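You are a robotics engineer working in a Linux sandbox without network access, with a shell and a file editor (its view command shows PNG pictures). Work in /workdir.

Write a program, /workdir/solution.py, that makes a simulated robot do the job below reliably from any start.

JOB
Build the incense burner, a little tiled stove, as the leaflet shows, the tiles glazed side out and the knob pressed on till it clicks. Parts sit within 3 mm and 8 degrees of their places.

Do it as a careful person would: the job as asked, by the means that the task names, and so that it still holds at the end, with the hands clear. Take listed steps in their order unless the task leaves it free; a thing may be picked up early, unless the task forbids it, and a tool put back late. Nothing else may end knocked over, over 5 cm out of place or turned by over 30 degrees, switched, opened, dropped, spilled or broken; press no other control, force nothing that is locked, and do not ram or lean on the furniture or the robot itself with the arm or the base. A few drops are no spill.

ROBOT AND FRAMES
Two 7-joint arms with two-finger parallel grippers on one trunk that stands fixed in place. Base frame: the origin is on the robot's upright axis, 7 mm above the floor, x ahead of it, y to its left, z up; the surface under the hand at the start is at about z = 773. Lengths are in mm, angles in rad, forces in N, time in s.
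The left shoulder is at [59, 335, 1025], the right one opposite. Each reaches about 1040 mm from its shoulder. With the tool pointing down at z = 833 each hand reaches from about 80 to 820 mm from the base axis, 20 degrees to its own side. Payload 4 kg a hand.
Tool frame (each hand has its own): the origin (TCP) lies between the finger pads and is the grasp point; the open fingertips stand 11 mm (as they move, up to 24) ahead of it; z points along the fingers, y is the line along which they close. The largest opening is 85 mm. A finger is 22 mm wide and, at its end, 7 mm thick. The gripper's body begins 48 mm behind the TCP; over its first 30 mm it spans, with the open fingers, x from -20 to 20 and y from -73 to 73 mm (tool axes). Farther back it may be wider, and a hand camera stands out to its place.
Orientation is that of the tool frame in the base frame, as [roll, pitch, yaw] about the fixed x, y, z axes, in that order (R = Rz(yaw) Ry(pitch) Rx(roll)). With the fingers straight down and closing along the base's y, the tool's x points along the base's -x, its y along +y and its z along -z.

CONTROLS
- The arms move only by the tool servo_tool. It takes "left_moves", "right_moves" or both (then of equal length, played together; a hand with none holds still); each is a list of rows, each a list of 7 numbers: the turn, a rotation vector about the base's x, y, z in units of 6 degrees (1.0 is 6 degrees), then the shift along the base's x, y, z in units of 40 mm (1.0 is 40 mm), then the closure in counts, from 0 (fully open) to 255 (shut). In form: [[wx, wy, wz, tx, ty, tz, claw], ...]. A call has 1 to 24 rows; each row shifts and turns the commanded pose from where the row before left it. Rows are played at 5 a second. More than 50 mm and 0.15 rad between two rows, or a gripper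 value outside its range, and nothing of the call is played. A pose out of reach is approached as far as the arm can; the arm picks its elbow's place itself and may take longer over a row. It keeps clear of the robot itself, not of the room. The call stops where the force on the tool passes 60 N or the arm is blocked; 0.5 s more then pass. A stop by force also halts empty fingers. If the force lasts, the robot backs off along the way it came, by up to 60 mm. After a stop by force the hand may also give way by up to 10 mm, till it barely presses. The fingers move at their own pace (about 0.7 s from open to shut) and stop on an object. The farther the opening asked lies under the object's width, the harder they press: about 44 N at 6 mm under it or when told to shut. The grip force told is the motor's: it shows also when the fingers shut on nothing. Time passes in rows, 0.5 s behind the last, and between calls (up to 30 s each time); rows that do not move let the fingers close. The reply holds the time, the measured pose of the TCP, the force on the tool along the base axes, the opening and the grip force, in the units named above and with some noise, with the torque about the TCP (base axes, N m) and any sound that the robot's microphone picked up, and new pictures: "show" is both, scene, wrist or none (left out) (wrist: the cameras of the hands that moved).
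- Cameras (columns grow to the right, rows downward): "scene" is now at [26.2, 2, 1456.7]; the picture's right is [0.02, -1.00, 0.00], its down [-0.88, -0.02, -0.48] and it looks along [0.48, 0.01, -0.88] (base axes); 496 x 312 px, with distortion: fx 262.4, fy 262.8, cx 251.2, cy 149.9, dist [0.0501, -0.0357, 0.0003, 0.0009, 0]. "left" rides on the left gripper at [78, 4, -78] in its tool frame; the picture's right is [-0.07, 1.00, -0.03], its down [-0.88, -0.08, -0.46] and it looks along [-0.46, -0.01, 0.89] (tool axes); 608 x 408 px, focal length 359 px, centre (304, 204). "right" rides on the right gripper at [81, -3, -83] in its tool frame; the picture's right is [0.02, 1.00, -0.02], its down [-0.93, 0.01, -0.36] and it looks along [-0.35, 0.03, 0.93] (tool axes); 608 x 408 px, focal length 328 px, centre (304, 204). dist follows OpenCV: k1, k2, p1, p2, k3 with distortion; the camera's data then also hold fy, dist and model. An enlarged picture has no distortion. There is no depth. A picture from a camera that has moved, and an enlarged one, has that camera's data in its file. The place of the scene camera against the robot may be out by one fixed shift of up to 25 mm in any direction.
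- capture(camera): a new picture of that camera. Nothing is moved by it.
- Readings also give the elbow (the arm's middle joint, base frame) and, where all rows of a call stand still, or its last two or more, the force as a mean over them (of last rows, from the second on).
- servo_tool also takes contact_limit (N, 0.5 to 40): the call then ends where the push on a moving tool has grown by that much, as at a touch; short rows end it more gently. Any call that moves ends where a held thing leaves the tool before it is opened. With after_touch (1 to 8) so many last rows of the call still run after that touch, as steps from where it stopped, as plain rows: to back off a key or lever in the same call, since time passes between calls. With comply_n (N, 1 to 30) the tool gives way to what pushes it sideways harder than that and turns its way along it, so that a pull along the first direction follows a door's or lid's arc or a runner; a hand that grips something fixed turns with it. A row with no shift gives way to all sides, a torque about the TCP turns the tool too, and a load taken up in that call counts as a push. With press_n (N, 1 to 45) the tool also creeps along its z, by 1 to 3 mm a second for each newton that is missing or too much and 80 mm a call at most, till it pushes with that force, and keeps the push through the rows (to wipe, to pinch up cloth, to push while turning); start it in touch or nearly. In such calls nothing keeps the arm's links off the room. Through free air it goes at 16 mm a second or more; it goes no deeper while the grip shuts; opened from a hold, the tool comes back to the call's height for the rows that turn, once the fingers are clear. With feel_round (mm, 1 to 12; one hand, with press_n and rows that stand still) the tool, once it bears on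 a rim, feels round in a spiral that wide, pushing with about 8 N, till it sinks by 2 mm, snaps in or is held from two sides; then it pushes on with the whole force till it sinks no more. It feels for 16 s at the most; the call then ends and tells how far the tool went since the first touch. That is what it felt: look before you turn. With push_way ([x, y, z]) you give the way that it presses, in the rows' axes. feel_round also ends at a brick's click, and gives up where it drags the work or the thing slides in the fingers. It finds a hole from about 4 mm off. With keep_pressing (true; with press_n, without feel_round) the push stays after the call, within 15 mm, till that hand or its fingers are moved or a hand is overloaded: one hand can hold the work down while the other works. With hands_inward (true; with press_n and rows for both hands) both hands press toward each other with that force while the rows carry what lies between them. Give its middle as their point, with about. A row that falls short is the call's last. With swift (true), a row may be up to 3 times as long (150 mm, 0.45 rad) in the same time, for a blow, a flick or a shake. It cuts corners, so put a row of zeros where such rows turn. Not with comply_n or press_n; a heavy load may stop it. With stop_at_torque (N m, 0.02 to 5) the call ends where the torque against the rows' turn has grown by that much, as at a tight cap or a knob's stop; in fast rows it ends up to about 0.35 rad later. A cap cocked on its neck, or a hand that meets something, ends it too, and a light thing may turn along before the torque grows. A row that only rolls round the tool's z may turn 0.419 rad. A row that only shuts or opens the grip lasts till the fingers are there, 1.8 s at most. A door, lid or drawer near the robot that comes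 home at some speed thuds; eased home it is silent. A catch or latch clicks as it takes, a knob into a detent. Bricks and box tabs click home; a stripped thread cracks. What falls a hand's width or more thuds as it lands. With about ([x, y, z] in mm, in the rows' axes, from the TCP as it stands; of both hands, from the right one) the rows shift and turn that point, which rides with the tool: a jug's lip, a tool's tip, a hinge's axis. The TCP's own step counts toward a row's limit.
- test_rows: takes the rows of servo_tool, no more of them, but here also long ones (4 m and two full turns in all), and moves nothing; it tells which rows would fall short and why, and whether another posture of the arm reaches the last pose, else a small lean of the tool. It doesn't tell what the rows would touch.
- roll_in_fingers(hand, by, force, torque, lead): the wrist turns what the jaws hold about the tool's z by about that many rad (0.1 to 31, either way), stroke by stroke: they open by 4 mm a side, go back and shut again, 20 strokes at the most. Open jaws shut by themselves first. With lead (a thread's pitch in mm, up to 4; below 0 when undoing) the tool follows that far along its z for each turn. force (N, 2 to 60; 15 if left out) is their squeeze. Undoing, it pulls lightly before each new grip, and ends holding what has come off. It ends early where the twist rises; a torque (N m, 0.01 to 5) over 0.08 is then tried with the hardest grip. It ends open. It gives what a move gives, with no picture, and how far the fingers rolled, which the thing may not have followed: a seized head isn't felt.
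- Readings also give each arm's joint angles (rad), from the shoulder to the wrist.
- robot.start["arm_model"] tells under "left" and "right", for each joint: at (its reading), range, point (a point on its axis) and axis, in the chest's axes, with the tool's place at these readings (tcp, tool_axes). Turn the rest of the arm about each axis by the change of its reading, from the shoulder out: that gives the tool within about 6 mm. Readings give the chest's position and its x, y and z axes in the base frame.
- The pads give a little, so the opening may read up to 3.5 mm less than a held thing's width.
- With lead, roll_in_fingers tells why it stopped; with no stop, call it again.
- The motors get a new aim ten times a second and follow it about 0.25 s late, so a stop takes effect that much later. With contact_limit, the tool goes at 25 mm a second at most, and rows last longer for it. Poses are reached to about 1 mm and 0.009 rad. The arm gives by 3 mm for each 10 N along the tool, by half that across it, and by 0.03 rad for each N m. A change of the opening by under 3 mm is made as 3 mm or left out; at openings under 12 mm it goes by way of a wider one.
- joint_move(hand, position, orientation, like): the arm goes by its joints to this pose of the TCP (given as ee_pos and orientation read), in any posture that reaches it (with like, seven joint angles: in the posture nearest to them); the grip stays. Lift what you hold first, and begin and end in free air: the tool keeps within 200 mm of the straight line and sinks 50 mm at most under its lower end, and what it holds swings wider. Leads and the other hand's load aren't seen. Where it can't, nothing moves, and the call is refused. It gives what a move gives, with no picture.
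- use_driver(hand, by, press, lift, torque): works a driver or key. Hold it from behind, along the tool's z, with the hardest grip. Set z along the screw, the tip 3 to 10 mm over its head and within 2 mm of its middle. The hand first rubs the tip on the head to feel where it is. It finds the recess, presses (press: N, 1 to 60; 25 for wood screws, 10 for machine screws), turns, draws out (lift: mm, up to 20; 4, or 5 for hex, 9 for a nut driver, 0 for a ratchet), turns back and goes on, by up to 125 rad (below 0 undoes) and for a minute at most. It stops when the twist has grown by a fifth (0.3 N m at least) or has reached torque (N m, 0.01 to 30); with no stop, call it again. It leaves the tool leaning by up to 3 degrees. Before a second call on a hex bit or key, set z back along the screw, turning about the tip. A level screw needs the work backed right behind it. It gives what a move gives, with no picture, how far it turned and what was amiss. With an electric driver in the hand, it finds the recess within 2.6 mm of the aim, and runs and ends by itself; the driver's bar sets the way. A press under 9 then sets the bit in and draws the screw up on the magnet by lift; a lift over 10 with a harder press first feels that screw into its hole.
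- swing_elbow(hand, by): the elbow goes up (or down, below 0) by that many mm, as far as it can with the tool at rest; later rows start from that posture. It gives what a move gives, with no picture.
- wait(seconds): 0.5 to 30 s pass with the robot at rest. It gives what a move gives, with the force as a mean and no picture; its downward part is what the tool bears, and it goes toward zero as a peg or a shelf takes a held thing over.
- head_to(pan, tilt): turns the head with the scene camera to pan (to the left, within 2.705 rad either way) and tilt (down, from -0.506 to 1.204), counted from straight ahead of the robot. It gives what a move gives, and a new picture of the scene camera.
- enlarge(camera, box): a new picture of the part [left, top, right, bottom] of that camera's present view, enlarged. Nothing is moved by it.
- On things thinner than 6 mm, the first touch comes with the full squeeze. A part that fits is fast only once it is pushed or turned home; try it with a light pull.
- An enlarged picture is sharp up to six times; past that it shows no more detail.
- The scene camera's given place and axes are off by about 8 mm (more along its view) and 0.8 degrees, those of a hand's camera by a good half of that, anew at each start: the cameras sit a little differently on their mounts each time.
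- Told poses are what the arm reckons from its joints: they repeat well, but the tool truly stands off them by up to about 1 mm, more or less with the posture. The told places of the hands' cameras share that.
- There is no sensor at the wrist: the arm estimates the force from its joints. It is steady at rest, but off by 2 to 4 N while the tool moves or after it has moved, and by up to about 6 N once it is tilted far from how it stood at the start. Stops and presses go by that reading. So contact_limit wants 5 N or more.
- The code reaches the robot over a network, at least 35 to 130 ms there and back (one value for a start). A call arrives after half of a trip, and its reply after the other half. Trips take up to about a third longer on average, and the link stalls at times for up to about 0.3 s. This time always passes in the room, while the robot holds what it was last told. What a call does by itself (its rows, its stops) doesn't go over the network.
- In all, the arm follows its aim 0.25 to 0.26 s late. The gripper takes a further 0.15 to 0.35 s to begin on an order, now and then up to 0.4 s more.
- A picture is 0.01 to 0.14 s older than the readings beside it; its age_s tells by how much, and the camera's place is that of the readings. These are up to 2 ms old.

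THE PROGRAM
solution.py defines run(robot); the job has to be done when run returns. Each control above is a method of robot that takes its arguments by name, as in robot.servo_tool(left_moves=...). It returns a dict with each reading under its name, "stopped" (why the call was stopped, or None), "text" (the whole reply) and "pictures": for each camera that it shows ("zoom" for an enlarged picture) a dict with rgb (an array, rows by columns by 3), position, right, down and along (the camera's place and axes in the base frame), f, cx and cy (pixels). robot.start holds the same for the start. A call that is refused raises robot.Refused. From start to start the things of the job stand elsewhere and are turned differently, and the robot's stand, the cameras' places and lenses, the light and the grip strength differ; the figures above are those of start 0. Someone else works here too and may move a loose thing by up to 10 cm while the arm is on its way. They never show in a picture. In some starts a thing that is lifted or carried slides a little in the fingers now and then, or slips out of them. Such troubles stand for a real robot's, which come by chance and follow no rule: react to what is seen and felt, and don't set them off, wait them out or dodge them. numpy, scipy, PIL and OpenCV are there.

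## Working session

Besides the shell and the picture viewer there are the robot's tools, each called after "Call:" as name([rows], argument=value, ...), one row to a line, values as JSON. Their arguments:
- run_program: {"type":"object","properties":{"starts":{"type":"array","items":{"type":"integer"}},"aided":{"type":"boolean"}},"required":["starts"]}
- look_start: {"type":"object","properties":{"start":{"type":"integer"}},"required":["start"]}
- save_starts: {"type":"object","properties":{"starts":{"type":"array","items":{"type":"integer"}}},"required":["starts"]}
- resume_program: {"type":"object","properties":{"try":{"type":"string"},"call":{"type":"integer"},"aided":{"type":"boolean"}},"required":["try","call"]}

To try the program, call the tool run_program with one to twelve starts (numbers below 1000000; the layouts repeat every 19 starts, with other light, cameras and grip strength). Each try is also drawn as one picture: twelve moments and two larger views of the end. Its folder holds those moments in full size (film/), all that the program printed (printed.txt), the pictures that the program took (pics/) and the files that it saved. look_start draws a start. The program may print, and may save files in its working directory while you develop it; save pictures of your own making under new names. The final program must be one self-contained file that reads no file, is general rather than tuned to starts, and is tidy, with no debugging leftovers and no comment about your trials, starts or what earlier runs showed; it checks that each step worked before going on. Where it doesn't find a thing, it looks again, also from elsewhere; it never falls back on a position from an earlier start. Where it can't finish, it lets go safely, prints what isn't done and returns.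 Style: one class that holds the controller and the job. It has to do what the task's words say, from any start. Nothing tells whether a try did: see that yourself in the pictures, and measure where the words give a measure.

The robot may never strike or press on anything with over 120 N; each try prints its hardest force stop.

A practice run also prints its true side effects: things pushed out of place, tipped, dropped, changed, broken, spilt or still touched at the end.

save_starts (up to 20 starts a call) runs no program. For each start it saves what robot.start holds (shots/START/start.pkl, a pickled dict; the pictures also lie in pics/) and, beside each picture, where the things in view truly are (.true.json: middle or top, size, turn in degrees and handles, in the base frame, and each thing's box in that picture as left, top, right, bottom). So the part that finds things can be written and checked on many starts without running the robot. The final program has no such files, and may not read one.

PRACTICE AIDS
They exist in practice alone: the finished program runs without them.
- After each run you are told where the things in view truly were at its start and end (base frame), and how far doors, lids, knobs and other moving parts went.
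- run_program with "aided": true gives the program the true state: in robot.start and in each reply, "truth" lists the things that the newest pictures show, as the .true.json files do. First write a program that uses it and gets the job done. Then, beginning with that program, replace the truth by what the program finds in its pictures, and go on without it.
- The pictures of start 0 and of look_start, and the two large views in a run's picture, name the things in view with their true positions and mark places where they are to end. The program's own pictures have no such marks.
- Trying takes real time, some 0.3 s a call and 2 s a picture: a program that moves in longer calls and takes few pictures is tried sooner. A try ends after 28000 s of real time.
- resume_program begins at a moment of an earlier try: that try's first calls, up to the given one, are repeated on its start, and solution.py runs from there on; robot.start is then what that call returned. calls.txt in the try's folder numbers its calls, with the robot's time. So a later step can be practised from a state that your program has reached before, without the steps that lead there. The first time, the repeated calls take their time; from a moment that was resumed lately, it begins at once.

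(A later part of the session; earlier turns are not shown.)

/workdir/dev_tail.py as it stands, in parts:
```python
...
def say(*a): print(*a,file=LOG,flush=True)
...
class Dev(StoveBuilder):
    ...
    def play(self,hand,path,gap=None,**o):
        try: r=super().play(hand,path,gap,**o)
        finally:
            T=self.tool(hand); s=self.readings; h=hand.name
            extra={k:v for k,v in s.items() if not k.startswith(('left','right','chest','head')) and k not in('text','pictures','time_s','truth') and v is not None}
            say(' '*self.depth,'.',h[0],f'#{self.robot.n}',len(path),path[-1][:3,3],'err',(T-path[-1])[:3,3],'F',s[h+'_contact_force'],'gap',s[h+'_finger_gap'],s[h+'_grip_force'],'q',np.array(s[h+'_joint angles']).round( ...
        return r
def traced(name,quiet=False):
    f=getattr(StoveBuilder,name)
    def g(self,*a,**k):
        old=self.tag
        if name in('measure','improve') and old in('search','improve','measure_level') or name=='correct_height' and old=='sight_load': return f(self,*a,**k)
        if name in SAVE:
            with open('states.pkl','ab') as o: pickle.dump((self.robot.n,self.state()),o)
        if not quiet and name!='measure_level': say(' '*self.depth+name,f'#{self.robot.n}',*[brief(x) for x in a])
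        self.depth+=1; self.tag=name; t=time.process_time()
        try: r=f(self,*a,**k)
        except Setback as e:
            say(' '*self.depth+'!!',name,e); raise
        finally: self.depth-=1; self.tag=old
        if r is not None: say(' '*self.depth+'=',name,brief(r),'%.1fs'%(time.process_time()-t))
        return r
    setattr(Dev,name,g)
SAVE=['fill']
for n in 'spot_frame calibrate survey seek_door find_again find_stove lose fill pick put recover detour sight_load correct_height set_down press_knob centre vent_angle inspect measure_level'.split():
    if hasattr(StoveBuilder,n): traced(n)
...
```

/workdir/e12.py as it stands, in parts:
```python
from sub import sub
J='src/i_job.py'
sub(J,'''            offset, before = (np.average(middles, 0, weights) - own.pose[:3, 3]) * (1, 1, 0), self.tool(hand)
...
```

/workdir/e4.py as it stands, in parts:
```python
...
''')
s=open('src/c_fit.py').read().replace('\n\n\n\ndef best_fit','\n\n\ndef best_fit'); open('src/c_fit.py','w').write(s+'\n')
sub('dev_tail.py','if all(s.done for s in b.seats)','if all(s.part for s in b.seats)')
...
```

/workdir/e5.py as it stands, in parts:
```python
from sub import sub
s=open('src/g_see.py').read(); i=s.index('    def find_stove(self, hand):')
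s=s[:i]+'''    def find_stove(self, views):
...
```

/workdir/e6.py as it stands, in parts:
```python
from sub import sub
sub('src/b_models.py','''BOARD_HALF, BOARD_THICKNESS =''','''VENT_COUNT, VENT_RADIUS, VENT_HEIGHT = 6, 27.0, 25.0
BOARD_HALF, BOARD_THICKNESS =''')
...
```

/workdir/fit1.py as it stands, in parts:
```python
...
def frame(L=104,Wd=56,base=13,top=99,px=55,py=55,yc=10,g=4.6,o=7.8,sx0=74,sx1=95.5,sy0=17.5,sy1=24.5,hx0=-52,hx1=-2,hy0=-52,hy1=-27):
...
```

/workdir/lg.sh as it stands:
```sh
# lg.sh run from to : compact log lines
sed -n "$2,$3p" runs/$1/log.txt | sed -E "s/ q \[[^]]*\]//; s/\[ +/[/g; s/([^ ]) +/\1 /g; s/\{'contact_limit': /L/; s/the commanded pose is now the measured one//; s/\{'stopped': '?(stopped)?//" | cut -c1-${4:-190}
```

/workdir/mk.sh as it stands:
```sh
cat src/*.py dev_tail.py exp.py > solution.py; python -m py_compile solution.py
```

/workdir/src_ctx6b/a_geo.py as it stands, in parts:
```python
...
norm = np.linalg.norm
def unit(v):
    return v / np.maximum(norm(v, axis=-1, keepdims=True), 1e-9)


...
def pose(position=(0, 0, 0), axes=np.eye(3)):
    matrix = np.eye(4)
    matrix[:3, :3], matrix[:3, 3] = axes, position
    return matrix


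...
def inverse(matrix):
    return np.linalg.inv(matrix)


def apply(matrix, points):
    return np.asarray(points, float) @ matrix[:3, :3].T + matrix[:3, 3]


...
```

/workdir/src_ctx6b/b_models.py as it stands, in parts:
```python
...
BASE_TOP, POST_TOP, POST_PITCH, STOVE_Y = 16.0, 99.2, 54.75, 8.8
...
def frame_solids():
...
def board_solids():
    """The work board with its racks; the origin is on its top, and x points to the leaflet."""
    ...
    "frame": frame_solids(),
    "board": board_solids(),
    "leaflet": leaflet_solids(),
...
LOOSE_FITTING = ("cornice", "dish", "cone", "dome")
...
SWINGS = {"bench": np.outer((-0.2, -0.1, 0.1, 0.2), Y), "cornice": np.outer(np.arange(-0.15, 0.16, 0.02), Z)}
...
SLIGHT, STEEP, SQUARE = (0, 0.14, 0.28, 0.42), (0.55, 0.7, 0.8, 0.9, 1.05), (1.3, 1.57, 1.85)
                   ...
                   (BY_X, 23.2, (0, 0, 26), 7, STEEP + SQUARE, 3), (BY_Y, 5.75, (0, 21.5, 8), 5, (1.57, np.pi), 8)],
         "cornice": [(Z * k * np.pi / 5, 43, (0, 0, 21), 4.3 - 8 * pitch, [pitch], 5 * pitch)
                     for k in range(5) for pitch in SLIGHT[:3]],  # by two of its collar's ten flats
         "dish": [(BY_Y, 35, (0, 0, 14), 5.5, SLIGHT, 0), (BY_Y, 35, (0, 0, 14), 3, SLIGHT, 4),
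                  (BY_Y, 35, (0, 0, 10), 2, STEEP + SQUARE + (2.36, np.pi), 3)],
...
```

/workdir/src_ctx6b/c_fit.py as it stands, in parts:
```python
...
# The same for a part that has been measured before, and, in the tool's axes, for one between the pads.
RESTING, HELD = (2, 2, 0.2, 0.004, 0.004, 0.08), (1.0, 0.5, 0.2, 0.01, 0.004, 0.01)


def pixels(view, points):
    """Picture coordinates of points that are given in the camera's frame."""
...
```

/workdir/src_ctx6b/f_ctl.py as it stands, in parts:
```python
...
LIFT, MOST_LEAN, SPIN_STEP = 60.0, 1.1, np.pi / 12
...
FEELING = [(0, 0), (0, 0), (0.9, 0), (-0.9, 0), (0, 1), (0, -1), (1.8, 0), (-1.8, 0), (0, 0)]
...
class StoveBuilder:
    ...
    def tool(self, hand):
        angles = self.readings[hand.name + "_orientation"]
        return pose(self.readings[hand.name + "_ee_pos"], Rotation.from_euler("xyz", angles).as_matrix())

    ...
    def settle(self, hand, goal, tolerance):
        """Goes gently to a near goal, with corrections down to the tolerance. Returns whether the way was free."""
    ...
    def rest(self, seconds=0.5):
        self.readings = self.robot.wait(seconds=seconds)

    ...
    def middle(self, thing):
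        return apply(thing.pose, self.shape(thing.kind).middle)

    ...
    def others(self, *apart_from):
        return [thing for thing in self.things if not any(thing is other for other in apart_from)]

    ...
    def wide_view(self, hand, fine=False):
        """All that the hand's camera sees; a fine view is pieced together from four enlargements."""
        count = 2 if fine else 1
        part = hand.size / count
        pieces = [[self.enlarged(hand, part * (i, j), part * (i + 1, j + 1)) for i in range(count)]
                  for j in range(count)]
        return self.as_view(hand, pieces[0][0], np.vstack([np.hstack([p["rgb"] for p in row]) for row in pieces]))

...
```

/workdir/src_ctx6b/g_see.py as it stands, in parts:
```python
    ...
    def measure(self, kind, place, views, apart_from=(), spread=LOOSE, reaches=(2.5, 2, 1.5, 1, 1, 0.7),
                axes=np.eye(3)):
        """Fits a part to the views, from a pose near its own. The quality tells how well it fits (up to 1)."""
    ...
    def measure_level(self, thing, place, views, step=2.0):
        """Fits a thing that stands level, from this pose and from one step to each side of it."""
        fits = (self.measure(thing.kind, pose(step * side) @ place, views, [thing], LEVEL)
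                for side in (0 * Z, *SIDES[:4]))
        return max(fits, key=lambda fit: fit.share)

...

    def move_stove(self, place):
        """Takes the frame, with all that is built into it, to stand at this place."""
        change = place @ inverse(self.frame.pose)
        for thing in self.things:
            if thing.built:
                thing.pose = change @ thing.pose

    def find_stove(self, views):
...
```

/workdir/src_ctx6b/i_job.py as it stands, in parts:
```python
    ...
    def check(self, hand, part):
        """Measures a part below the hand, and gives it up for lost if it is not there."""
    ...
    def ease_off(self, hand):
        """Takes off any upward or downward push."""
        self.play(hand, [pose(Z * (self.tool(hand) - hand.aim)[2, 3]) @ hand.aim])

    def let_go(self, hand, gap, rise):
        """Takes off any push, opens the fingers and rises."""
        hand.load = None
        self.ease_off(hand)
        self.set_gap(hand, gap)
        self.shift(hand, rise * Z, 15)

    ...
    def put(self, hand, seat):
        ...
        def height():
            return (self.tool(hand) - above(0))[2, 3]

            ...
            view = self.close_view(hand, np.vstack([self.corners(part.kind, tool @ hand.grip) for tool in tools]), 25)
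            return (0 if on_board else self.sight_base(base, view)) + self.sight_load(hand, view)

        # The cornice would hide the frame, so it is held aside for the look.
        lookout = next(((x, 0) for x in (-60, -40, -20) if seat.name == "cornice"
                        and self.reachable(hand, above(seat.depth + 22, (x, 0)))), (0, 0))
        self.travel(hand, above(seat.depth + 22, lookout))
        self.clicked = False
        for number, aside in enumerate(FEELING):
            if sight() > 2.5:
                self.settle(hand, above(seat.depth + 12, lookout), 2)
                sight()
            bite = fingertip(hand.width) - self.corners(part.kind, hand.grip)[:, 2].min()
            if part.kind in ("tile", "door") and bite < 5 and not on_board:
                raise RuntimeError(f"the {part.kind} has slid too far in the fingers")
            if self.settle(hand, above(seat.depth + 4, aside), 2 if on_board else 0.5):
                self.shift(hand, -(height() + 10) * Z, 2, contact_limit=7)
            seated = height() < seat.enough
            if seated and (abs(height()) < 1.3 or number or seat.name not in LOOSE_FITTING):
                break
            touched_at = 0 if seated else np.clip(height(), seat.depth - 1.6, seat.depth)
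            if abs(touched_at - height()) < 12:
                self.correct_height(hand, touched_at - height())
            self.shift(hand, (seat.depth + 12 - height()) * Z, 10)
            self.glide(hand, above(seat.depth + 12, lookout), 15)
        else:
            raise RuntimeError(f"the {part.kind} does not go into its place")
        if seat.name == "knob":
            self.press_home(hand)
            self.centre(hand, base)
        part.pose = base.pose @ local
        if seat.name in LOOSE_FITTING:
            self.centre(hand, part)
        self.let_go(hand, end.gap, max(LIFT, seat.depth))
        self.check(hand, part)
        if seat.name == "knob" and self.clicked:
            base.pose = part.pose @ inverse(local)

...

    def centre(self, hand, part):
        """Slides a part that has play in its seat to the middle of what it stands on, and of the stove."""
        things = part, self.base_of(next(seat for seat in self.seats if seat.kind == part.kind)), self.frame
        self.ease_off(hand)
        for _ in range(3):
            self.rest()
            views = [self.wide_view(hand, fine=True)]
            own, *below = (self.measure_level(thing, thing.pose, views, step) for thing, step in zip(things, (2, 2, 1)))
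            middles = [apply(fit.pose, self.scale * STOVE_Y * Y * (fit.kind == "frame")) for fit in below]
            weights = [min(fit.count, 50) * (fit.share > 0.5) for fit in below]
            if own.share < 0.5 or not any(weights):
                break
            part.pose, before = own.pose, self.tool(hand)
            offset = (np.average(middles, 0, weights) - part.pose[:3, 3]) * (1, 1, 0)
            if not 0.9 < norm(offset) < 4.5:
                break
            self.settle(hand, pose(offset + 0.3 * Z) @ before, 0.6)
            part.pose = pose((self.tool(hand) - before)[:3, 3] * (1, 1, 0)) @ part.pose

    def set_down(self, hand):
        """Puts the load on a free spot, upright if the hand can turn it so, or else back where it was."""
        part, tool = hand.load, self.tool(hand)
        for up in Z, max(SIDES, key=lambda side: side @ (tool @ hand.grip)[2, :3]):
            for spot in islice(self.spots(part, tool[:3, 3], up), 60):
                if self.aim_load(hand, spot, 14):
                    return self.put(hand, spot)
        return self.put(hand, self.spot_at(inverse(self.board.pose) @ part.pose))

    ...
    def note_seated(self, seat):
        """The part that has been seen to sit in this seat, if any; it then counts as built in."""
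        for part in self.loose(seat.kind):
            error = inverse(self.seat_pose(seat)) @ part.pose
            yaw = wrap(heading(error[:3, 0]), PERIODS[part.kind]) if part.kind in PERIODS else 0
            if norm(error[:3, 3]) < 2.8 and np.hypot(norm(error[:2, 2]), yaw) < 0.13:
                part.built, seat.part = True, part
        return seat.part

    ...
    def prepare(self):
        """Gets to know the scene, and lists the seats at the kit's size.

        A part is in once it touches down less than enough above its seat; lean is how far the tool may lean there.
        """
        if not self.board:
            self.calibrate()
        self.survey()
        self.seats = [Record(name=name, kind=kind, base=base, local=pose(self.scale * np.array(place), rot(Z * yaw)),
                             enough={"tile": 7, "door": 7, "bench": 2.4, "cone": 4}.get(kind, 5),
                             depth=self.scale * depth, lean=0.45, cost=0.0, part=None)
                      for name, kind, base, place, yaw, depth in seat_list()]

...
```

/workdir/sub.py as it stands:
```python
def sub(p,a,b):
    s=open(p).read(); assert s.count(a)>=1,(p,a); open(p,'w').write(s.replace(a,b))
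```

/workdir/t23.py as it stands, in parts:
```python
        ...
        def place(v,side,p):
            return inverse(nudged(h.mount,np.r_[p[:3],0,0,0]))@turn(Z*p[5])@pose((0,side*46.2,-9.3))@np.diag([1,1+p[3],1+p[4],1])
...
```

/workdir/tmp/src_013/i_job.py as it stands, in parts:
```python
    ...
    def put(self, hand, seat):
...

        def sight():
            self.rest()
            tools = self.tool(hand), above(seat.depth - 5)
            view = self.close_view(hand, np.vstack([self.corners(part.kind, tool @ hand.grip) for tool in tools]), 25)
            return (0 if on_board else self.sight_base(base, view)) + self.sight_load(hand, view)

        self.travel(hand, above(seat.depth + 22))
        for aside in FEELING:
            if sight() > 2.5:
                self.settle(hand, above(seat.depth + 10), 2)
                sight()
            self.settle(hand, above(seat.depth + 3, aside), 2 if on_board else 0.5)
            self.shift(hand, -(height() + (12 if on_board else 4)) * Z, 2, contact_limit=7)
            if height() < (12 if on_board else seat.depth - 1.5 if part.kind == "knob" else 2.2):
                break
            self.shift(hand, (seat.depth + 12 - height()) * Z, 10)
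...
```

```bash
cd /workdir && python - <<'E'
from sub import sub
sub('src/b_models.py','''    "board": board_solids(),''','''    "plinth": frame_solids()[:2],
    "board": board_solids(),''')
sub('src/b_models.py','''         "cornice": [(Z * k * np.pi / 5, 43, (0, 0, 21), 4.3 - 8 * pitch, [pitch], 5 * pitch)
                     for k in range(5) for pitch in SLIGHT[:3]],  # by two of its collar's ten flats
''','''         # By two of its collar's ten flats, and best with a long side to the camera, which then sees past it.
         "cornice": [(Z * k * np.pi / 5, 43, (0, 0, 21), 4.3 - 8 * pitch, [pitch], 5 * pitch + cost)
                     for k, cost in enumerate((7, 4, 0, 0, 4)) for pitch in SLIGHT[:3]],
''')
sub('src/c_fit.py','''RESTING, HELD = (2, 2, 0.2, 0.004, 0.004, 0.08), (1.0, 0.5, 0.2, 0.01, 0.004, 0.01)
''','''RESTING, HELD = (2, 2, 0.2, 0.004, 0.004, 0.08), (1.0, 0.5, 0.2, 0.01, 0.004, 0.01)
# The same for the plinth, whose place follows from the cornice's but for the play between them.
BENEATH = (1.3, 1.3, 0.03, 0.004, 0.004, 0.005)
''')
sub('src/g_see.py','''    def move_stove(self, place):
        """Takes the frame, with all that is built into it, to stand at this place."""
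        change = place @ inverse(self.frame.pose)
        for thing in self.things:
            if thing.built:
                thing.pose = change @ thing.pose
''','''    def move_stove(self, place, apart_from=()):
        """Takes the frame, with all that is built into it, to stand at this place."""
        change = place @ inverse(self.frame.pose)
        for thing in self.others(*apart_from):
            if thing.built:
                thing.pose = change @ thing.pose

    def off_axis(self, thing):
        """How far a thing stands off the stove's upright axis."""
        return (thing.pose[:3, 3] - apply(self.frame.pose, self.scale * STOVE_Y * Y)) * (1, 1, 0)

    def measure_top(self, hand, part):
        """Measures the parts on top of the stove, this one last, and the plinth. Returns whether this one was seen."""
        self.rest()
        views = [self.wide_view(hand, fine=True)]
        top = [seat.part for seat in self.seats if seat.part and seat.kind in LOOSE_FITTING] + [part]
        for thing in top:
            fit = self.measure_level(thing, thing.pose, views)
            if seen := fit.share > 0.5 and fit.count > 20:
                thing.pose = fit.pose
        self.move_stove(pose(self.off_axis(top[0])) @ self.frame.pose, top)
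        plinth = self.measure("plinth", self.frame.pose, views, spread=BENEATH)
        if plinth.share > 0.65:
            self.move_stove(plinth.pose, top)
        return seen
''')
sub('src/i_job.py','''            seated = height() < seat.enough
            if seated and (abs(height()) < 1.3 or number or seat.name not in LOOSE_FITTING):
                break
            touched_at = 0 if seated else np.clip(height(), seat.depth - 1.6, seat.depth)
''','''            if height() < seat.enough:
                break
            touched_at = np.clip(height(), seat.depth - 1.6, seat.depth)
''')
sub('src/i_job.py','''        for number, aside in enumerate(FEELING):''','''        for aside in FEELING:''')
sub('src/i_job.py','''        if seat.name in LOOSE_FITTING:
            self.centre(hand, part)
        self.let_go(hand, end.gap, max(LIFT, seat.depth))
        self.check(hand, part)
''','''        if seat.name in LOOSE_FITTING and abs(height()) < 1.4:
            self.centre(hand, part)
        self.let_go(hand, end.gap, max(LIFT, seat.depth))
        self.check(hand, part)
        if seat.name in LOOSE_FITTING:
            self.measure_top(hand, part)
            seat.slack += 0.5
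''')
s=open('src/i_job.py').read()
a=s.index('    def centre(self'); b=s.index('    def set_down')
s=s[:a]+'''    def off_centre(self, part):
        """How far a top part is off the stove's axis, or, if it is on the cornice, off halfway to that one's middle."""
        cornice = next(seat.part for seat in self.seats if seat.kind == "cornice")
        return self.off_axis(part) - (self.off_axis(cornice) / 2 if cornice else 0)

    def centre(self, hand, part):
        """Slides a part that has play in its seat to the middle, but no farther than that play."""
        self.ease_off(hand)
        start = self.tool(hand)
        for _ in range(3):
            if not self.measure_top(hand, part) or norm(self.off_centre(part)) < 0.8:
                break
            before = self.tool(hand)
            slide = (before - start)[:3, 3] * (1, 1, 0) - self.off_centre(part)
            self.settle(hand, pose(unit(slide) * min(norm(slide), 2.5) + 0.3 * Z) @ start, 0.6)
            part.pose = pose((self.tool(hand) - before)[:3, 3] * (1, 1, 0)) @ part.pose

'''+s[b:]
open('src/i_job.py','w').write(s)
sub('src/i_job.py','''            if norm(error[:3, 3]) < 2.8 and np.hypot(norm(error[:2, 2]), yaw) < 0.13:
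''','''            centred = part.kind not in LOOSE_FITTING or norm(self.off_centre(part)) < seat.slack
            if centred and norm(error[:3, 3]) < 2.8 and np.hypot(norm(error[:2, 2]), yaw) < 0.13:
''')
sub('src/i_job.py','''        A part is in once it touches down less than enough above its seat; lean is how far the tool may lean there.
''','''        A part is in once it touches down less than enough above its seat; lean is how far the tool may lean there.
        A part with play is set anew while it is more than the slack off centre; the slack grows with each go.
''')
sub('src/i_job.py','''lean=0.45, cost=0.0, part=None)''','''lean=0.45, slack=1.2, cost=0.0, part=None)''')
sub('dev_tail.py','vent_angle inspect measure_level','vent_angle inspect measure_level measure_top')
sub('dev_tail.py','''if name in('measure','improve') and old in('search','improve','measure_level')''','''if name in('measure','improve') and old in('search','improve','measure_level') or name=='measure' and old=='sight_load' and a[0] in SWINGS''')
sub('dev_tail.py','''def traced(name,quiet=False):''','''    def off_centre(self,part):
        r=super().off_centre(part)
        if norm(r)<20: say(' '*self.depth,'OFF',part.kind,r[:2],'axis',self.off_axis(part)[:2],self.tag)
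        return r
def traced(name,quiet=False):''')
E
grep -n '.\{121,\}' src/*.py; grep -n "def unit" -A3 src/a_geo.py; sh mk.sh; cat exp.py | wc -c
```

```text
25:def unit(v):
26-    return v / np.maximum(norm(v, axis=-1, keepdims=True), 1e-9)
27-
28-
0
```

Call:
run_program(starts=[96,103,83,100,101,102])

```text
start 96: the program ran to its end; ended at 941 s after 646 calls; force stops 0; side effects: none; picture: runs/027_start96/film.png
truly, at the start (base frame, mm): model stove frame middle [532.0, 72.0, 843.0], turned -29.0 degrees; model bench middle [398.0, 447.0, 810.0], turned -61.0 degrees; model bench middle [495.0, -332.0, 810.0], turned 97.0 degrees; fire door tile middle [471.0, -168.0, 814.0], turned -85.0 degrees; stove tile middle [433.0, 281.0, 814.0], turned 95.0 degrees; stove tile middle [427.0, 348.0, 814.0], turned 95.0 degrees; stove tile middle [465.0, -101.0, 814.0], turned 95.0 degrees; stove tile middle [439.0, 214.0, 814.0], turned -85.0 degrees; stove tile middle [476.0, -235.0, 814.0], turned 95.0 degrees; stove tile middle [508.0, 220.0, 814.0], turned 95.0 degrees; stove tile middle [502.0, 287.0, 814.0], turned 95.0 degrees; stove tile middle [496.0, 354.0, 814.0], turned 95.0 degrees; stove tile middle [550.0, -88.0, 814.0], turned 93.0 degrees; stove tile middle [539.0, -162.0, 814.0], turned -84.0 degrees; stove tile middle [545.0, -229.0, 814.0], turned 95.0 degrees; stove cornice middle [596.0, 412.0, 806.0], turned 159.0 degrees
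truly, at the end (base frame, mm): model stove frame middle [532.0, 72.0, 843.0], turned -29.0 degrees; model bench middle [611.0, 38.0, 821.0], turned -29.0 degrees; model bench middle [461.0, 121.0, 821.0], turned 151.0 degrees; fire door tile middle [498.0, 69.0, 830.0], turned -29.0 degrees; stove tile middle [585.0, 52.0, 830.0], turned 61.0 degrees; stove tile middle [487.0, 106.0, 872.0], turned -119.0 degrees; stove tile middle [585.0, 53.0, 872.0], turned 61.0 degrees; stove tile middle [526.0, 118.0, 830.0], turned 151.0 degrees; stove tile middle [498.0, 70.0, 872.0], turned -29.0 degrees; stove tile middle [574.0, 90.0, 830.0], turned 151.0 degrees; stove tile middle [574.0, 90.0, 872.0], turned 151.0 degrees; stove tile middle [525.0, 117.0, 872.0], turned 150.0 degrees; stove tile middle [488.0, 107.0, 830.0], turned -119.0 degrees; stove tile middle [547.0, 42.0, 830.0], turned -29.0 degrees; stove tile middle [547.0, 42.0, 872.0], turned -29.0 degrees; stove cornice middle [537.0, 78.0, 899.0], turned 151.0 degrees
the fingers did not get the knob
The incense burner is built.

start 103: the program ran to its end; ended at 958 s after 598 calls; force stops 0; side effects: none; picture: runs/027_start103/film.png
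truly, at the start (base frame, mm): model stove frame middle [351.0, 112.0, 842.0], turned 4.0 degrees; model bench middle [358.0, 461.0, 811.0], turned 68.0 degrees; model bench middle [465.0, -322.0, 802.0], turned -1.0 degrees; stove tile middle [355.0, 286.0, 814.0], turned 106.0 degrees; stove tile middle [353.0, -10.0, 814.0], turned 94.0 degrees; stove tile middle [357.0, -74.0, 814.0], turned 93.0 degrees; stove tile middle [362.0, -138.0, 814.0], turned 94.0 degrees; stove cornice middle [431.0, 344.0, 806.0], turned -171.0 degrees; incense cone middle [463.0, -84.0, 806.0], turned -98.0 degrees; stove dome middle [510.0, -181.0, 822.0], turned 154.0 degrees; dome knob middle [327.0, -130.0, 802.0], turned 147.0 degrees; stove leaflet middle [590.0, 127.0, 919.0], turned -86.0 degrees; rechargeable battery middle [560.0, -123.0, 793.0], turned 129.0 degrees; stove work board middle [366.0, 142.0, 796.0], turned -86.0 degrees; rechargeable battery middle [644.0, -206.0, 793.0], turned 124.0 degrees; candle snuffer middle [580.0, -332.0, 802.0], turned -88.0 degrees
truly, at the end (base frame, mm): model stove frame middle [351.0, 113.0, 842.0], turned 4.0 degrees; model bench middle [432.0, 127.0, 821.0], turned -176.0 degrees; stove tile middle [374.0, 150.0, 869.0], turned -176.0 degrees; stove tile middle [379.0, 97.0, 830.0], turned 4.0 degrees; stove cornice middle [350.0, 121.0, 895.0], turned 4.0 degrees; incense cone middle [351.0, 121.0, 921.0], turned -158.0 degrees; raclette cheese slice middle [368.0, -567.0, 802.0], turned 105.0 degrees; raclette cheese slice middle [374.0, -636.0, 802.0], turned 100.0 degrees; snack board middle [374.0, -636.0, 792.0], turned 99.0 degrees; candle lighter trigger button middle [475.0, -411.0, 810.0], slid to -0.0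 (shut 0.0, open 3.0); candle lighter middle [487.0, -413.0, 797.0], turned -102.0 degrees; raclette cheese slice middle [381.0, -706.0, 802.0], turned 95.0 degrees; raclette pan middle [610.0, -537.0, 795.0], turned -116.0 degrees; tax form pad middle [619.0, 530.0, 791.0], turned -90.0 degrees; raclette pan middle [558.0, -710.0, 795.0], turned -57.0 degrees
truly, parts that move: candle lighter trigger button slides from 0 (shut) to 3 (open) mm: -0 at the start, -0 to -0 on the way, -0 at the end
The incense burner is built.

start 83: the program ran to its end; ended at 922 s after 625 calls; force stops 0; side effects: none; picture: runs/027_start83/film.png
truly, at the start (base frame, mm): model stove frame middle [532.0, 140.0, 833.0], turned -101.0 degrees; model bench middle [412.0, 257.0, 801.0], turned -61.0 degrees; model bench middle [394.0, -258.0, 801.0], turned 172.0 degrees; fire door tile middle [472.0, -121.0, 805.0], turned 92.0 degrees; stove tile middle [391.0, 372.0, 805.0], turned 92.0 degrees; stove tile middle [411.0, 430.0, 805.0], turned 102.0 degrees; stove tile middle [402.0, 5.0, 805.0], turned 92.0 degrees; stove tile middle [387.0, -59.0, 805.0], turned 88.0 degrees; stove tile middle [406.0, -123.0, 805.0], turned 92.0 degrees; stove tile middle [477.0, 294.0, 805.0], turned 80.0 degrees; stove tile middle [431.0, 377.0, 805.0], turned 102.0 degrees; stove tile middle [455.0, 438.0, 805.0], turned 92.0 degrees; stove tile middle [468.0, 7.0, 805.0], turned 91.0 degrees; stove tile middle [448.0, -62.0, 805.0], turned 94.0 degrees; stove tile middle [393.0, 308.0, 805.0], turned -90.0 degrees; stove cornice middle [593.0, 429.0, 797.0], turned 175.0 degrees
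truly, at the end (base frame, mm): model stove frame middle [532.0, 141.0, 833.0], turned -100.0 degrees; model bench middle [555.0, 220.0, 811.0], turned -101.0 degrees; model bench middle [525.0, 58.0, 811.0], turned -101.0 degrees; fire door tile middle [519.0, 170.0, 820.0], turned -101.0 degrees; stove tile middle [519.0, 170.0, 860.0], turned -101.0 degrees; stove tile middle [571.0, 160.0, 820.0], turned 80.0 degrees; stove tile middle [509.0, 118.0, 860.0], turned -101.0 degrees; stove tile middle [549.0, 191.0, 860.0], turned 169.0 degrees; stove tile middle [531.0, 87.0, 860.0], turned -10.0 degrees; stove tile middle [549.0, 191.0, 820.0], turned 169.0 degrees; stove tile middle [561.0, 109.0, 820.0], turned 79.0 degrees; stove tile middle [509.0, 118.0, 820.0], turned -100.0 degrees; stove tile middle [530.0, 88.0, 820.0], turned -11.0 degrees; stove tile middle [562.0, 108.0, 860.0], turned 79.0 degrees; stove tile middle [571.0, 161.0, 860.0], turned 79.0 degrees; stove cornice middle [541.0, 140.0, 886.0], turned 79.0 degrees
the dome slipped from the right hand
The incense burner is built.

start 100: the program ran to its end; ended at 1534 s after 1219 calls; force stops 0; side effects: kachel cone on the floor; picture: runs/027_start100/film.png
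truly, at the start (base frame, mm): model stove frame middle [563.0, 46.0, 831.0], turned -80.0 degrees; model bench middle [434.0, 368.0, 796.0], turned 78.0 degrees; model bench middle [568.0, -345.0, 800.0], turned 85.0 degrees; fire door tile middle [451.0, -170.0, 804.0], turned 87.0 degrees; stove tile middle [469.0, 236.0, 804.0], turned 86.0 degrees; stove tile middle [429.0, 305.0, 804.0], turned 100.0 degrees; stove tile middle [419.0, -109.0, 804.0], turned 85.0 degrees; stove tile middle [413.0, -173.0, 804.0], turned 85.0 degrees; stove tile middle [408.0, -236.0, 804.0], turned 85.0 degrees; stove tile middle [490.0, 180.0, 804.0], turned 86.0 degrees; stove tile middle [515.0, 248.0, 804.0], turned 85.0 degrees; stove tile middle [501.0, 300.0, 804.0], turned 85.0 degrees; stove tile middle [461.0, -100.0, 804.0], turned 69.0 degrees; stove tile middle [444.0, 190.0, 804.0], turned 85.0 degrees; stove tile middle [452.0, -250.0, 804.0], turned 96.0 degrees; stove cornice middle [588.0, 405.0, 796.0], turned 133.0 degrees
truly, at the end (base frame, mm): model stove frame middle [564.0, 47.0, 831.0], turned -79.0 degrees; model bench middle [557.0, 128.0, 810.0], turned 100.0 degrees; model bench middle [587.0, -32.0, 810.0], turned -79.0 degrees; fire door tile middle [541.0, 70.0, 819.0], turned -80.0 degrees; stove tile middle [582.0, -3.0, 819.0], turned 10.0 degrees; stove tile middle [562.0, 100.0, 858.0], turned -169.0 degrees; stove tile middle [592.0, 79.0, 858.0], turned 100.0 degrees; stove tile middle [541.0, 69.0, 858.0], turned -80.0 degrees; stove tile middle [562.0, 100.0, 819.0], turned -169.0 degrees; stove tile middle [593.0, 79.0, 819.0], turned 101.0 degrees; stove tile middle [582.0, -4.0, 858.0], turned 10.0 degrees; stove tile middle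 [550.0, 18.0, 858.0], turned -80.0 degrees; stove tile middle [551.0, 18.0, 819.0], turned -79.0 degrees; stove cornice middle [572.0, 48.0, 884.0], turned 101.0 degrees; incense dish middle [572.0, 48.0, 895.0], turned -65.0 degrees; incense cone middle [87.0, -255.0, 2.0], turned -27.0 degrees
the tile slipped from the right hand
the cornice slipped from the left hand
the dish slipped from the left hand
no cone is in sight
no cone is in sight
no cone is in sight
no cone is in sight
no cone is in sight
no cone is in sight
no cone is in sight
no cone is in sight
no cone is in sight
Not done: cone, dome, knob, pressing the knob home

start 101: the program ran to its end; ended at 974 s after 652 calls; force stops 0; side effects: none; picture: runs/027_start101/film.png
truly, at the start (base frame, mm): model stove frame middle [416.0, 38.0, 830.0], turned -102.0 degrees; model bench middle [272.0, 76.0, 797.0], turned -140.0 degrees; fire door tile middle [342.0, -129.0, 801.0], turned 85.0 degrees; stove tile middle [370.0, 189.0, 801.0], turned 85.0 degrees; stove tile middle [353.0, 251.0, 801.0], turned 81.0 degrees; stove tile middle [382.0, 325.0, 801.0], turned 85.0 degrees; stove tile middle [317.0, -185.0, 801.0], turned 85.0 degrees; stove tile middle [331.0, -264.0, 801.0], turned 85.0 degrees; stove cornice middle [482.0, 317.0, 793.0], turned -126.0 degrees; incense dish middle [439.0, -125.0, 789.0], turned -132.0 degrees; incense cone middle [383.0, -236.0, 792.0], turned 131.0 degrees; stove dome middle [422.0, -291.0, 810.0], turned 172.0 degrees; dome knob middle [439.0, -218.0, 788.0], turned -84.0 degrees; stove leaflet middle [600.0, -21.0, 904.0], turned -95.0 degrees; rechargeable battery middle [534.0, -322.0, 778.0], turned 58.0 degrees;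 rechargeable battery middle [600.0, -269.0, 778.0], turned 124.0 degrees
truly, at the end (base frame, mm): model stove frame middle [417.0, 37.0, 830.0], turned -102.0 degrees; model bench middle [407.0, -49.0, 808.0], turned -102.0 degrees; stove tile middle [447.0, 2.0, 859.0], turned 77.0 degrees; stove tile middle [403.0, 68.0, 859.0], turned -102.0 degrees; stove tile middle [414.0, -20.0, 817.0], turned -12.0 degrees; stove cornice middle [425.0, 34.0, 886.0], turned -102.0 degrees; candle lighter trigger button middle [325.0, -578.0, 795.0], slid to -0.0 (shut 0.0, open 3.0); candle lighter middle [335.0, -582.0, 781.0], turned -111.0 degrees; candle snuffer middle [518.0, -473.0, 787.0], turned -97.0 degrees; raclette cheese slice middle [278.0, -696.0, 787.0], turned 95.0 degrees; raclette pan middle [514.0, -713.0, 782.0], turned -131.0 degrees; raclette cheese slice middle [272.0, -765.0, 787.0], turned 90.0 degrees; lid middle [706.0, 597.0, 858.0], turned 111.0 degrees; snack board middle [272.0, -765.0, 777.0], turned 89.0 degrees; morris board middle [488.0, 802.0, 778.0], turned 85.0 degrees; raclette pan middle [443.0, -820.0, 782.0], turned -148.0 degrees
truly, parts that move: candle lighter trigger button slides from 0 (shut) to 3 (open) mm: -0 at the start, -0 to -0 on the way, -0 at the end
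the cornice slipped from the left hand
The incense burner is built.

start 102: the program ran to its end; ended at 877 s after 600 calls; force stops 9, the hardest at 80 N; side effects: none; picture: runs/027_start102/film.png
truly, at the start (base frame, mm): model stove frame middle [532.0, 140.0, 833.0], turned -101.0 degrees; model bench middle [412.0, 257.0, 801.0], turned -61.0 degrees; model bench middle [394.0, -258.0, 801.0], turned 172.0 degrees; fire door tile middle [472.0, -121.0, 805.0], turned 92.0 degrees; stove tile middle [391.0, 372.0, 805.0], turned 92.0 degrees; stove tile middle [411.0, 430.0, 805.0], turned 102.0 degrees; stove tile middle [402.0, 5.0, 805.0], turned 92.0 degrees; stove tile middle [387.0, -59.0, 805.0], turned 88.0 degrees; stove tile middle [406.0, -123.0, 805.0], turned 92.0 degrees; stove tile middle [477.0, 294.0, 805.0], turned 80.0 degrees; stove tile middle [431.0, 377.0, 805.0], turned 102.0 degrees; stove tile middle [455.0, 438.0, 805.0], turned 92.0 degrees; stove tile middle [468.0, 7.0, 805.0], turned 91.0 degrees; stove tile middle [448.0, -62.0, 805.0], turned 94.0 degrees; stove tile middle [393.0, 308.0, 805.0], turned -90.0 degrees; stove cornice middle [593.0, 429.0, 797.0], turned 175.0 degrees
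truly, at the end (base frame, mm): model stove frame middle [534.0, 139.0, 833.0], turned -101.0 degrees; model bench middle [558.0, 218.0, 811.0], turned 79.0 degrees; fire door tile middle [521.0, 168.0, 820.0], turned -101.0 degrees; stove tile middle [553.0, 189.0, 860.0], turned 169.0 degrees; stove tile middle [573.0, 158.0, 820.0], turned 78.0 degrees; stove tile middle [563.0, 106.0, 820.0], turned 78.0 degrees; stove tile middle [531.0, 85.0, 820.0], turned -11.0 degrees; stove tile middle [532.0, 85.0, 860.0], turned -12.0 degrees; stove tile middle [511.0, 116.0, 820.0], turned -101.0 degrees; stove tile middle [521.0, 169.0, 860.0], turned -101.0 degrees; stove tile middle [573.0, 157.0, 860.0], turned 79.0 degrees; stove tile middle [552.0, 189.0, 820.0], turned 169.0 degrees; stove tile middle [511.0, 116.0, 860.0], turned -101.0 degrees; stove tile middle [563.0, 105.0, 860.0], turned 79.0 degrees; stove cornice middle [543.0, 138.0, 886.0], turned 79.0 degrees; incense cone middle [541.0, 137.0, 912.0], turned -51.0 degrees
the dome is not where it was
the left hand did not arrive: stopped in row 2 (left hand): the force on the tool passed its limit at 60 N (the readings are from after the stop); the commanded pose is now the measured one
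the left hand did not arrive: stopped in row 2 (left hand): the force on the tool passed its limit at 72 N (the readings are from after the stop); the commanded pose is now the measured one
the left hand did not arrive: stopped in row 2 (left hand): the force on the tool passed its limit at 80 N (the readings are from after the stop); the commanded pose is now the measured one
the left hand did not arrive: stopped in row 2 (left hand): the force on the tool passed its limit at 77 N (the readings are from after the stop); the commanded pose is now the measured one
the left hand did not arrive: stopped in row 2 (left hand): the force on the tool passed its limit at 80 N (the readings are from after the stop); the commanded pose is now the measured one
the left hand did not arrive: stopped in row 2 (left hand): the force on the tool passed its limit at 75 N (the readings are from after the stop); the commanded pose is now the measured one
the left hand did not arrive: stopped in row 2 (left hand): the force on the tool passed its limit at 77 N (the readings are from after the stop); the commanded pose is now the measured one
the left hand did not arrive: stopped in row 2 (left hand): the force on the tool passed its limit at 78 N (the readings are from after the stop); the commanded pose is now the measured one
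the left hand did not arrive: stopped in row 2 (left hand): the force on the tool passed its limit at 78 N (the readings are from after the stop); the commanded pose is now the measured one
Not done: left bench, dome, knob, pressing the knob home
```

View /workdir/runs/027_start102/film.png

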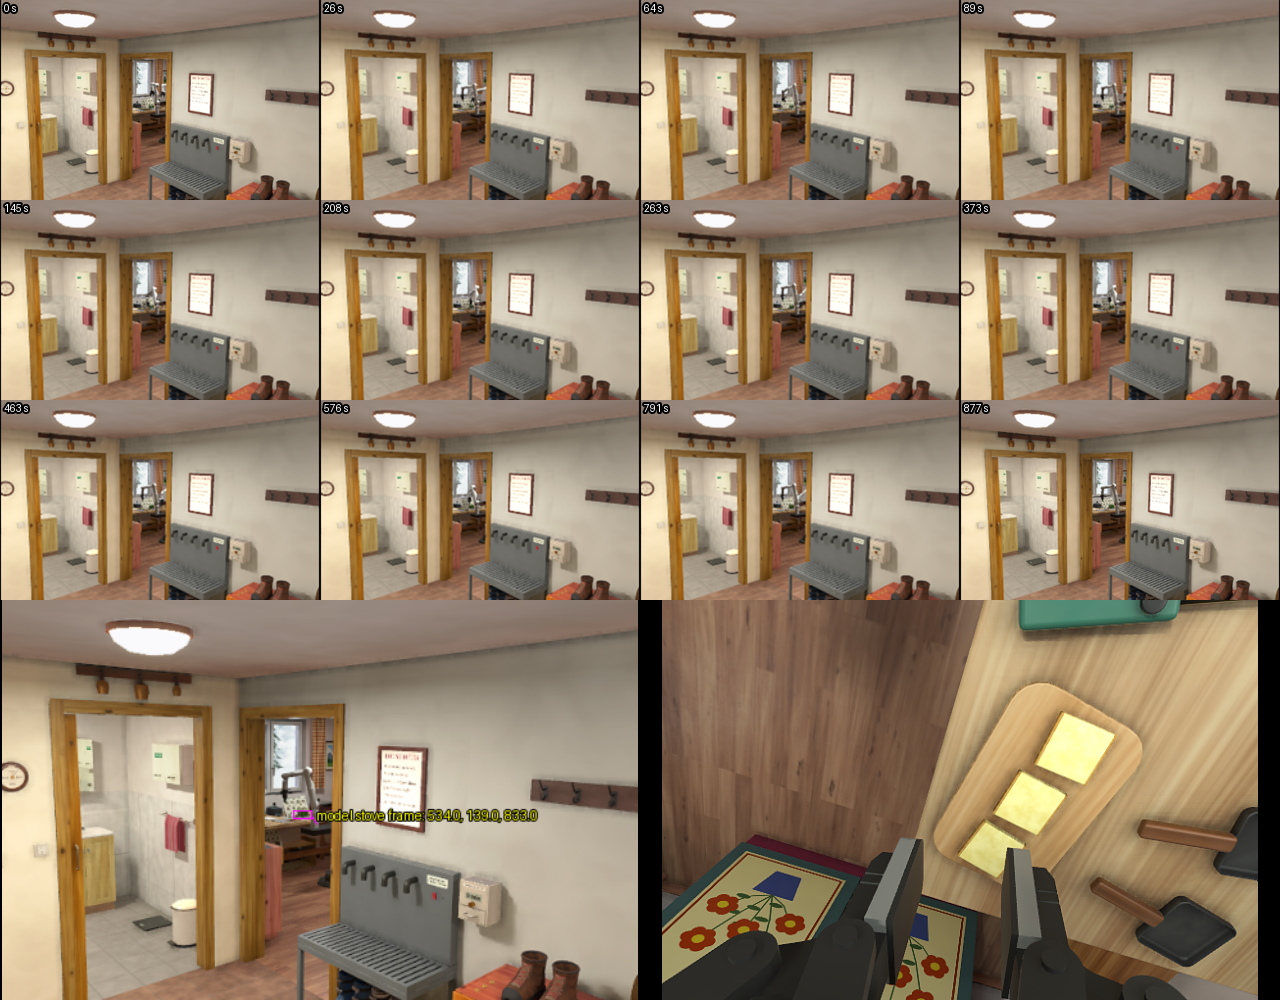

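```bash
cd /workdir && n=$(grep -n "put #.* <dome" runs/027_start102/log.txt | head -1 | cut -d: -f1); sh lg.sh 027_start102 $((n)) $((n+125)) 160 | grep -v '= measure <' 
```

```text
 put #492 <right> <dome dome>
   . r #493 14 [539.38 137.3 972.45] err [-0.28 0.3 -0.35] F [1.4, 0.0, -0.2] gap 52.8 74.1 t 737.4 
   view 83 put
  = measure_level <fit cornice q0.75 s0.83 c0.94 n173 v[-0.09 2.3 0. 0. 0. 0. ] [541.53 137.29 873.08] z[0. -0. 1.] y78.9> 0.1s
  sight_load #495 <right> <>
  = sight_load 0.22 0.1s
   . r #496 3 [539.11 137.5 954.46] err [-0.21 -0.2 -0.06] F [1.3, -0.4, 0.2] gap 52.8 74.8 t 740.0 L8} 
   . r #497 24 [539.11 137.5 908.52] err [0.79 1. 9.38] F [0.5, -1.1, 0.7] gap 52.8 74.1 t 745.1 L7} "stopped in row 23 (right hand): the force on the tool chan
  centre #497 <right> <dome [541.53 137.29 888.78] z[0. -0. 1.] y-161.1>
    . r #498 1 [539.11 137.5 917.9 ] err [-0.11 0.3 0.1 ] F [1.2, -0.6, 0.6] gap 52.8 73.7 t 745.9 
   measure_top #498 <right> <dome [541.53 137.29 888.78] z[0. -0. 1.] y-161.1>
     view 84 measure_top
    = measure_level <fit cornice q0.70 s0.80 c0.98 n110 v[-1.51 0.96 0. 0. 0. 0.01] [542.01 138.25 873.08] z[0. -0. 1.] y79.3> 0.2s
    = measure_level <fit dish q0.00 s0.00 c0.00 n0 v[0. 0. 0. 0. 0. 0.] [540.31 136.67 888.78] z[-0. 0. 1.] y-70.5> 0.0s
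    = measure_level <fit cone q0.00 s0.00 c0.00 n0 v[0. 0. 0. 0. 0. 0.] [540.02 136.18 899.73] z[-0. 0. 1.] y34.0> 0.0s
    = measure_level <fit dome q0.60 s0.81 c0.58 n168 v[0.08 -1.94 0. -0. -0. -0.06] [541.64 137.34 888.78] z[-0. 0. 1.] y-164.6> 0.1s
   = measure_top True 0.5s
    OFF dome [-0.23 -0.39] axis [-0.09 0.13] centre
   . r #504 1 [539.11 137.5 918. ] err [-0.01 0.2 0. ] F [1.1, -0.6, 0.7] gap 52.8 74.2 t 748.3 
   . r #505 1 [539.11 137.5 918. ] err [0.09 -0.2 -0.3 ] F [0.7, 0.4, -0.2] gap 65.5 0.0 t 749.5 
   . r #506 5 [539.11 137.5 978. ] err [0.89 -0.8 0.7 ] F [0.6, 1.1, -0.9] gap 65.5 0.1 t 751.0 
   view 85 put
  measure_top #508 <right> <dome [541.48 137.15 888.8 ] z[-0. 0. 1.] y-165.6>
    view 86 measure_top
   = measure_level <fit cornice q0.71 s0.81 c0.94 n138 v[-0.19 -2.04 -0. -0. -0. -0.01] [541.83 138.21 873.08] z[0. 0. 1.] y78.7> 0.2s
   = measure_level <fit dish q0.00 s0.00 c0.00 n0 v[0. 0. 0. 0. 0. 0.] [540.31 136.67 888.78] z[-0. 0. 1.] y-70.5> 0.0s
   = measure_level <fit cone q0.00 s0.00 c0.00 n0 v[0. 0. 0. 0. 0. 0.] [540.02 136.18 899.73] z[-0. 0. 1.] y34.0> 0.0s
   = measure_level <fit dome q0.80 s0.90 c0.91 n184 v[-0.04 0.01 0. -0. -0. -0.01] [541.46 137.15 888.8 ] z[-0. 0. 1.] y-166.4> 0.1s
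  = measure_top True 0.4s
  OFF dome [-0.33 -0.41] axis [-0.3 0.24] fill
fill #513 <knob knob>
 detour #513 [<knob [376.24 -206.49 791.98] z[0.41 -0.91 0. ] y-65.1>] <knob knob>
 = detour <plan right <knob [376.24 -206.49 791.98] z[0.41 -0.91 0. ] y-65.1> to free spot cost 9.0 w15.2 gap27 [17.36 0. 22.43] z[-0.78 0. -0.62] y180.0> 8.9s
 pick #513 <plan right <knob [376.24 -206.49 791.98] z[0.41 -0.91 0. ] y-65.1> to free spot cost 9.0 w15.2 gap27 [17.36 0. 22.43] z[-0.78 0. -0.62] y180.0>
   . r #514 20 [400.66 -261. 856.34] err [-0.16 -1.3 -0.24] F [-0.1, 0.7, -0.6] gap 27.5 0.0 t 767.6 
   view 87 pick
   . r #517 8 [386.57 -225.17 809.42] err [0.53 -0.63 0.98] F [0.8, -0.9, 1.8] gap 27.5 0.1 t 771.9 L8} 
   . r #518 1 [386.57 -225.17 809.42] err [0.43 -0.53 0.88] F [1.6, -1.4, 2.4] gap 27.5 0.5 t 772.7 L8} 
   . r #519 1 [386.57 -225.17 809.42] err [-0.47 -0.53 1.48] F [-0.1, -2.1, 6.5] gap 15.2 75.3 t 774.0 
   . r #520 5 [386.57 -225.17 869.42] err [-0.37 0.37 -0.82] F [-0.7, 0.1, -0.8] gap 15.2 75.6 t 775.6 
 put #520 <right> <free spot>
   . r #522 28 [543.82 -38.39 829.22] err [-1.72 0.49 -1.72] F [0.6, 1.9, -0.9] gap 15.2 75.8 t 782.3 
   view 88 put
  sight_load #524 <right> <>
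  = sight_load 0.73 0.1s
   . r #525 3 [543.41 -37.79 811.22] err [-0.31 0.29 0.28] F [1.5, -0.1, -1.3] gap 15.2 75.3 t 784.8 L8} 
   . r #526 9 [543.41 -37.79 796.93] err [-0.31 0.19 11.77] F [0.7, 0.3, -0.7] gap 15.2 76.2 t 786.5 L7} "stopped in row 6 (right hand): the force on the tool c
   . r #527 1 [543.41 -37.79 808.7 ] err [-0.41 0.39 0. ] F [0.5, 0.3, -1.0] gap 15.2 75.2 t 787.2 
   . r #528 1 [543.41 -37.79 808.7 ] err [-0.41 0.39 -0.1 ] F [0.8, 0.7, -1.2] gap 26.8 0.1 t 788.3 
   . r #529 5 [543.41 -37.79 868.7 ] err [-0.61 0.29 0.4 ] F [0.7, -0.2, -2.2] gap 26.8 0.1 t 789.9 
   view 89 put
 pick #531 <plan left <knob [533.53 -22.42 784.49] z[-0. 0. 1.] y-58.3> to knob cost 0.3 w15.2 gap27 [0. 0. 28.36] z[0. 0. -1.] y180.0>
   . r #532 15 [389.6 -535.5 1054.7] err [0.1 0.6 0.2] F [0.5, -0.1, -1.8] gap 26.8 0.1 t 795.4 
   . l #533 18 [533.51 -22.41 872.63] err [-0.31 0.01 0.17] F [2.1, -1.2, -0.1] gap 27.5 0.1 t 799.7 
   view 90 pick
   . l #536 8 [532.48 -21.14 812.65] err [-0.38 -0.26 -0.75] F [0.0, -0.6, -0.4] gap 27.5 0.1 t 803.8 L8} 
   . l #537 1 [532.48 -21.14 812.65] err [-0.38 -0.16 -0.65] F [-0.1, -1.1, -0.3] gap 15.2 75.6 t 805.1 
   . l #538 5 [532.48 -21.14 872.65] err [-0.18 0.04 0.25] F [1.2, -2.1, -0.4] gap 15.2 75.7 t 806.7 
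 put #538 <left> <knob knob>
   . l #539 10 [541.18 137.91 993.76] err [-0.18 -0.11 -0.16] F [1.5, -0.3, -0.2] gap 15.2 75.4 t 809.3 
   view 91 put
  = measure_level <fit dome q0.80 s0.92 c0.90 n154 v[2.05 0.54 0. -0. -0. 0.05] [541.46 137.72 888.8 ] z[-0. 0. 1.] y-163.6> 0.1s
  sight_load #541 <left> <>
  = sight_load 0.76 0.0s
   . l #542 3 [541.47 137.67 975.75] err [0.03 -0.07 0.05] F [0.1, 0.3, -0.6] gap 15.2 75.8 t 811.9 L8} 
   . l #543 13 [541.47 137.67 953.47] err [0.03 0.23 15.53] F [1.8, -1.1, -0.1] gap 15.2 76.0 t 813.8 L7} "stopped in row 7 (left hand): the force on the tool c
  correct_height #543 <left> 1.15
   . l #544 3 [541.47 137.67 982.6 ] err [0.13 0.13 0.5 ] F [1.6, 0.1, -2.0] gap 15.2 75.6 t 815.0 
   . l #545 1 [541.17 138.6 982.6 ] err [0.43 -0.7 0.3 ] F [1.7, 0.0, -2.1] gap 15.2 76.0 t 815.7 
   view 92 put
  = measure_level <fit dome q0.32 s0.42 c0.66 n124 v[0.59 0.95 0. 0. 0. 0.01] [542.04 136.68 888.8 ] z[0. -0. 1.] y-162.9> 0.1s
  !! put the dome is not where it was
 !! fill the dome is not where it was
recover #547
  . l #549 3 [541.17 138.6 1012.6 ] err [-0.37 -0.1 1. ] F [0.7, -1.7, 0.0] gap 15.2 76.3 t 819.2 
 inspect #549
   . l #550 4 [507.21 138.84 1099.89] err [-0.01 -0.24 1.51] F [1.4, -0.1, 0.4] gap 15.2 75.3 t 820.6 
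   view 93 inspect
   . l #556 7 [461.84 269.65 1055.94] err [-0.64 0.55 0.36] F [-0.2, -1.1, -0.5] gap 15.2 76.0 t 823.9 
   view 94 inspect
   . l #562 7 [559.92 262.43 1069.5 ] err [-0.72 -0.23 -0.1 ] F [1.0, -1.6, 0.1] gap 15.2 75.7 t 827.1 
   view 95 inspect
  find_stove #567 [<>, <>, <>]
   = measure_level <fit frame q0.38 s0.47 c0.61 n1166 v[1.23 -2.56 -0. -0. -0. -0. ] [534.65 137.98 784.27] z[-0. 0. 1.] y-101.1> 0.9s
  = measure_level <fit bench q0.25 s0.39 c0.36 n339 v[0.51 0.49 0. -0. -0. 0.01] [557.97 217.66 794.54] z[-0. 0. 1.] y-100.7> 0.2s
  lose #567 <bench [559.45 217.17 794.54] z[-0. 0. 1.] y-101.0> [559.43 217.22 810.58]
  = measure_level <fit bench q0.70 s0.78 c0.90 n258 v[-2.5 0.63 0. -0. -0. -0. ] [526.1 55.28 794.99] z[-0. 0. 1.] y78.8> 0.2s
  = measure_level <fit dome q0.05 s0.13 c0.09 n529 v[-0.69 -0.95 -0. 0. 0. 0. ] [541.95 134.21 888.81] z[-0. 0. 1.] y-163.5> 0.3s
  lose #567 <dome [542.64 137.16 888.81] z[-0. 0. 1.] y-163.7> [542.61 137.18 916.43]
 set_down #567 <left>
  put #567 <left> <free spot>
    . l #569 29 [580.71 286.18 832.81] err [0.79 -1.38 26.89] F [-11.6, -0.2, 47.3] gap 15.2 75.8 t 840.1 
    . l #570 2 [580.71 286.18 832.81] err [2.49 -0.88 24.09] F [0.9, -0.9, 5.3] gap 15.2 75.5 t 841.1  in row 2 (left hand): the force on the tool passed its li
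   !! put the left hand did not arrive: stopped in row 2 (left hand): the force on the tool passed its limit at 60 N (the readings are from after the stop); 
  !! set_down the left hand did not arrive: stopped in row 2 (left hand): the force on the tool passed its limit at 60 N (the readings are from after the stop);
 !! recover the left hand did not arrive: stopped in row 2 (left hand): the force on the tool passed its limit at 60 N (the readings are from after the stop); 
recover #570
 set_down #571 <left>
  put #571 <left> <free spot>
    . l #572 2 [580.71 286.18 832.81] err [2.39 -0.78 24.09] F [-10.2, -1.8, 45.5] gap 15.2 75.8 t 843.2 {'stops so far': '1, the hardest at 60 N'}
    . l #573 2 [580.71 286.18 832.81] err [4.29 -0.38 24.89] F [-1.8, 0.2, 5.9] gap 15.2 75.5 t 844.1  in row 2 (left hand): the force on the tool passed its li
   !! put the left hand did not arrive: stopped in row 2 (left hand): the force on the tool passed its limit at 72 N (the readings are from after the stop); 
```

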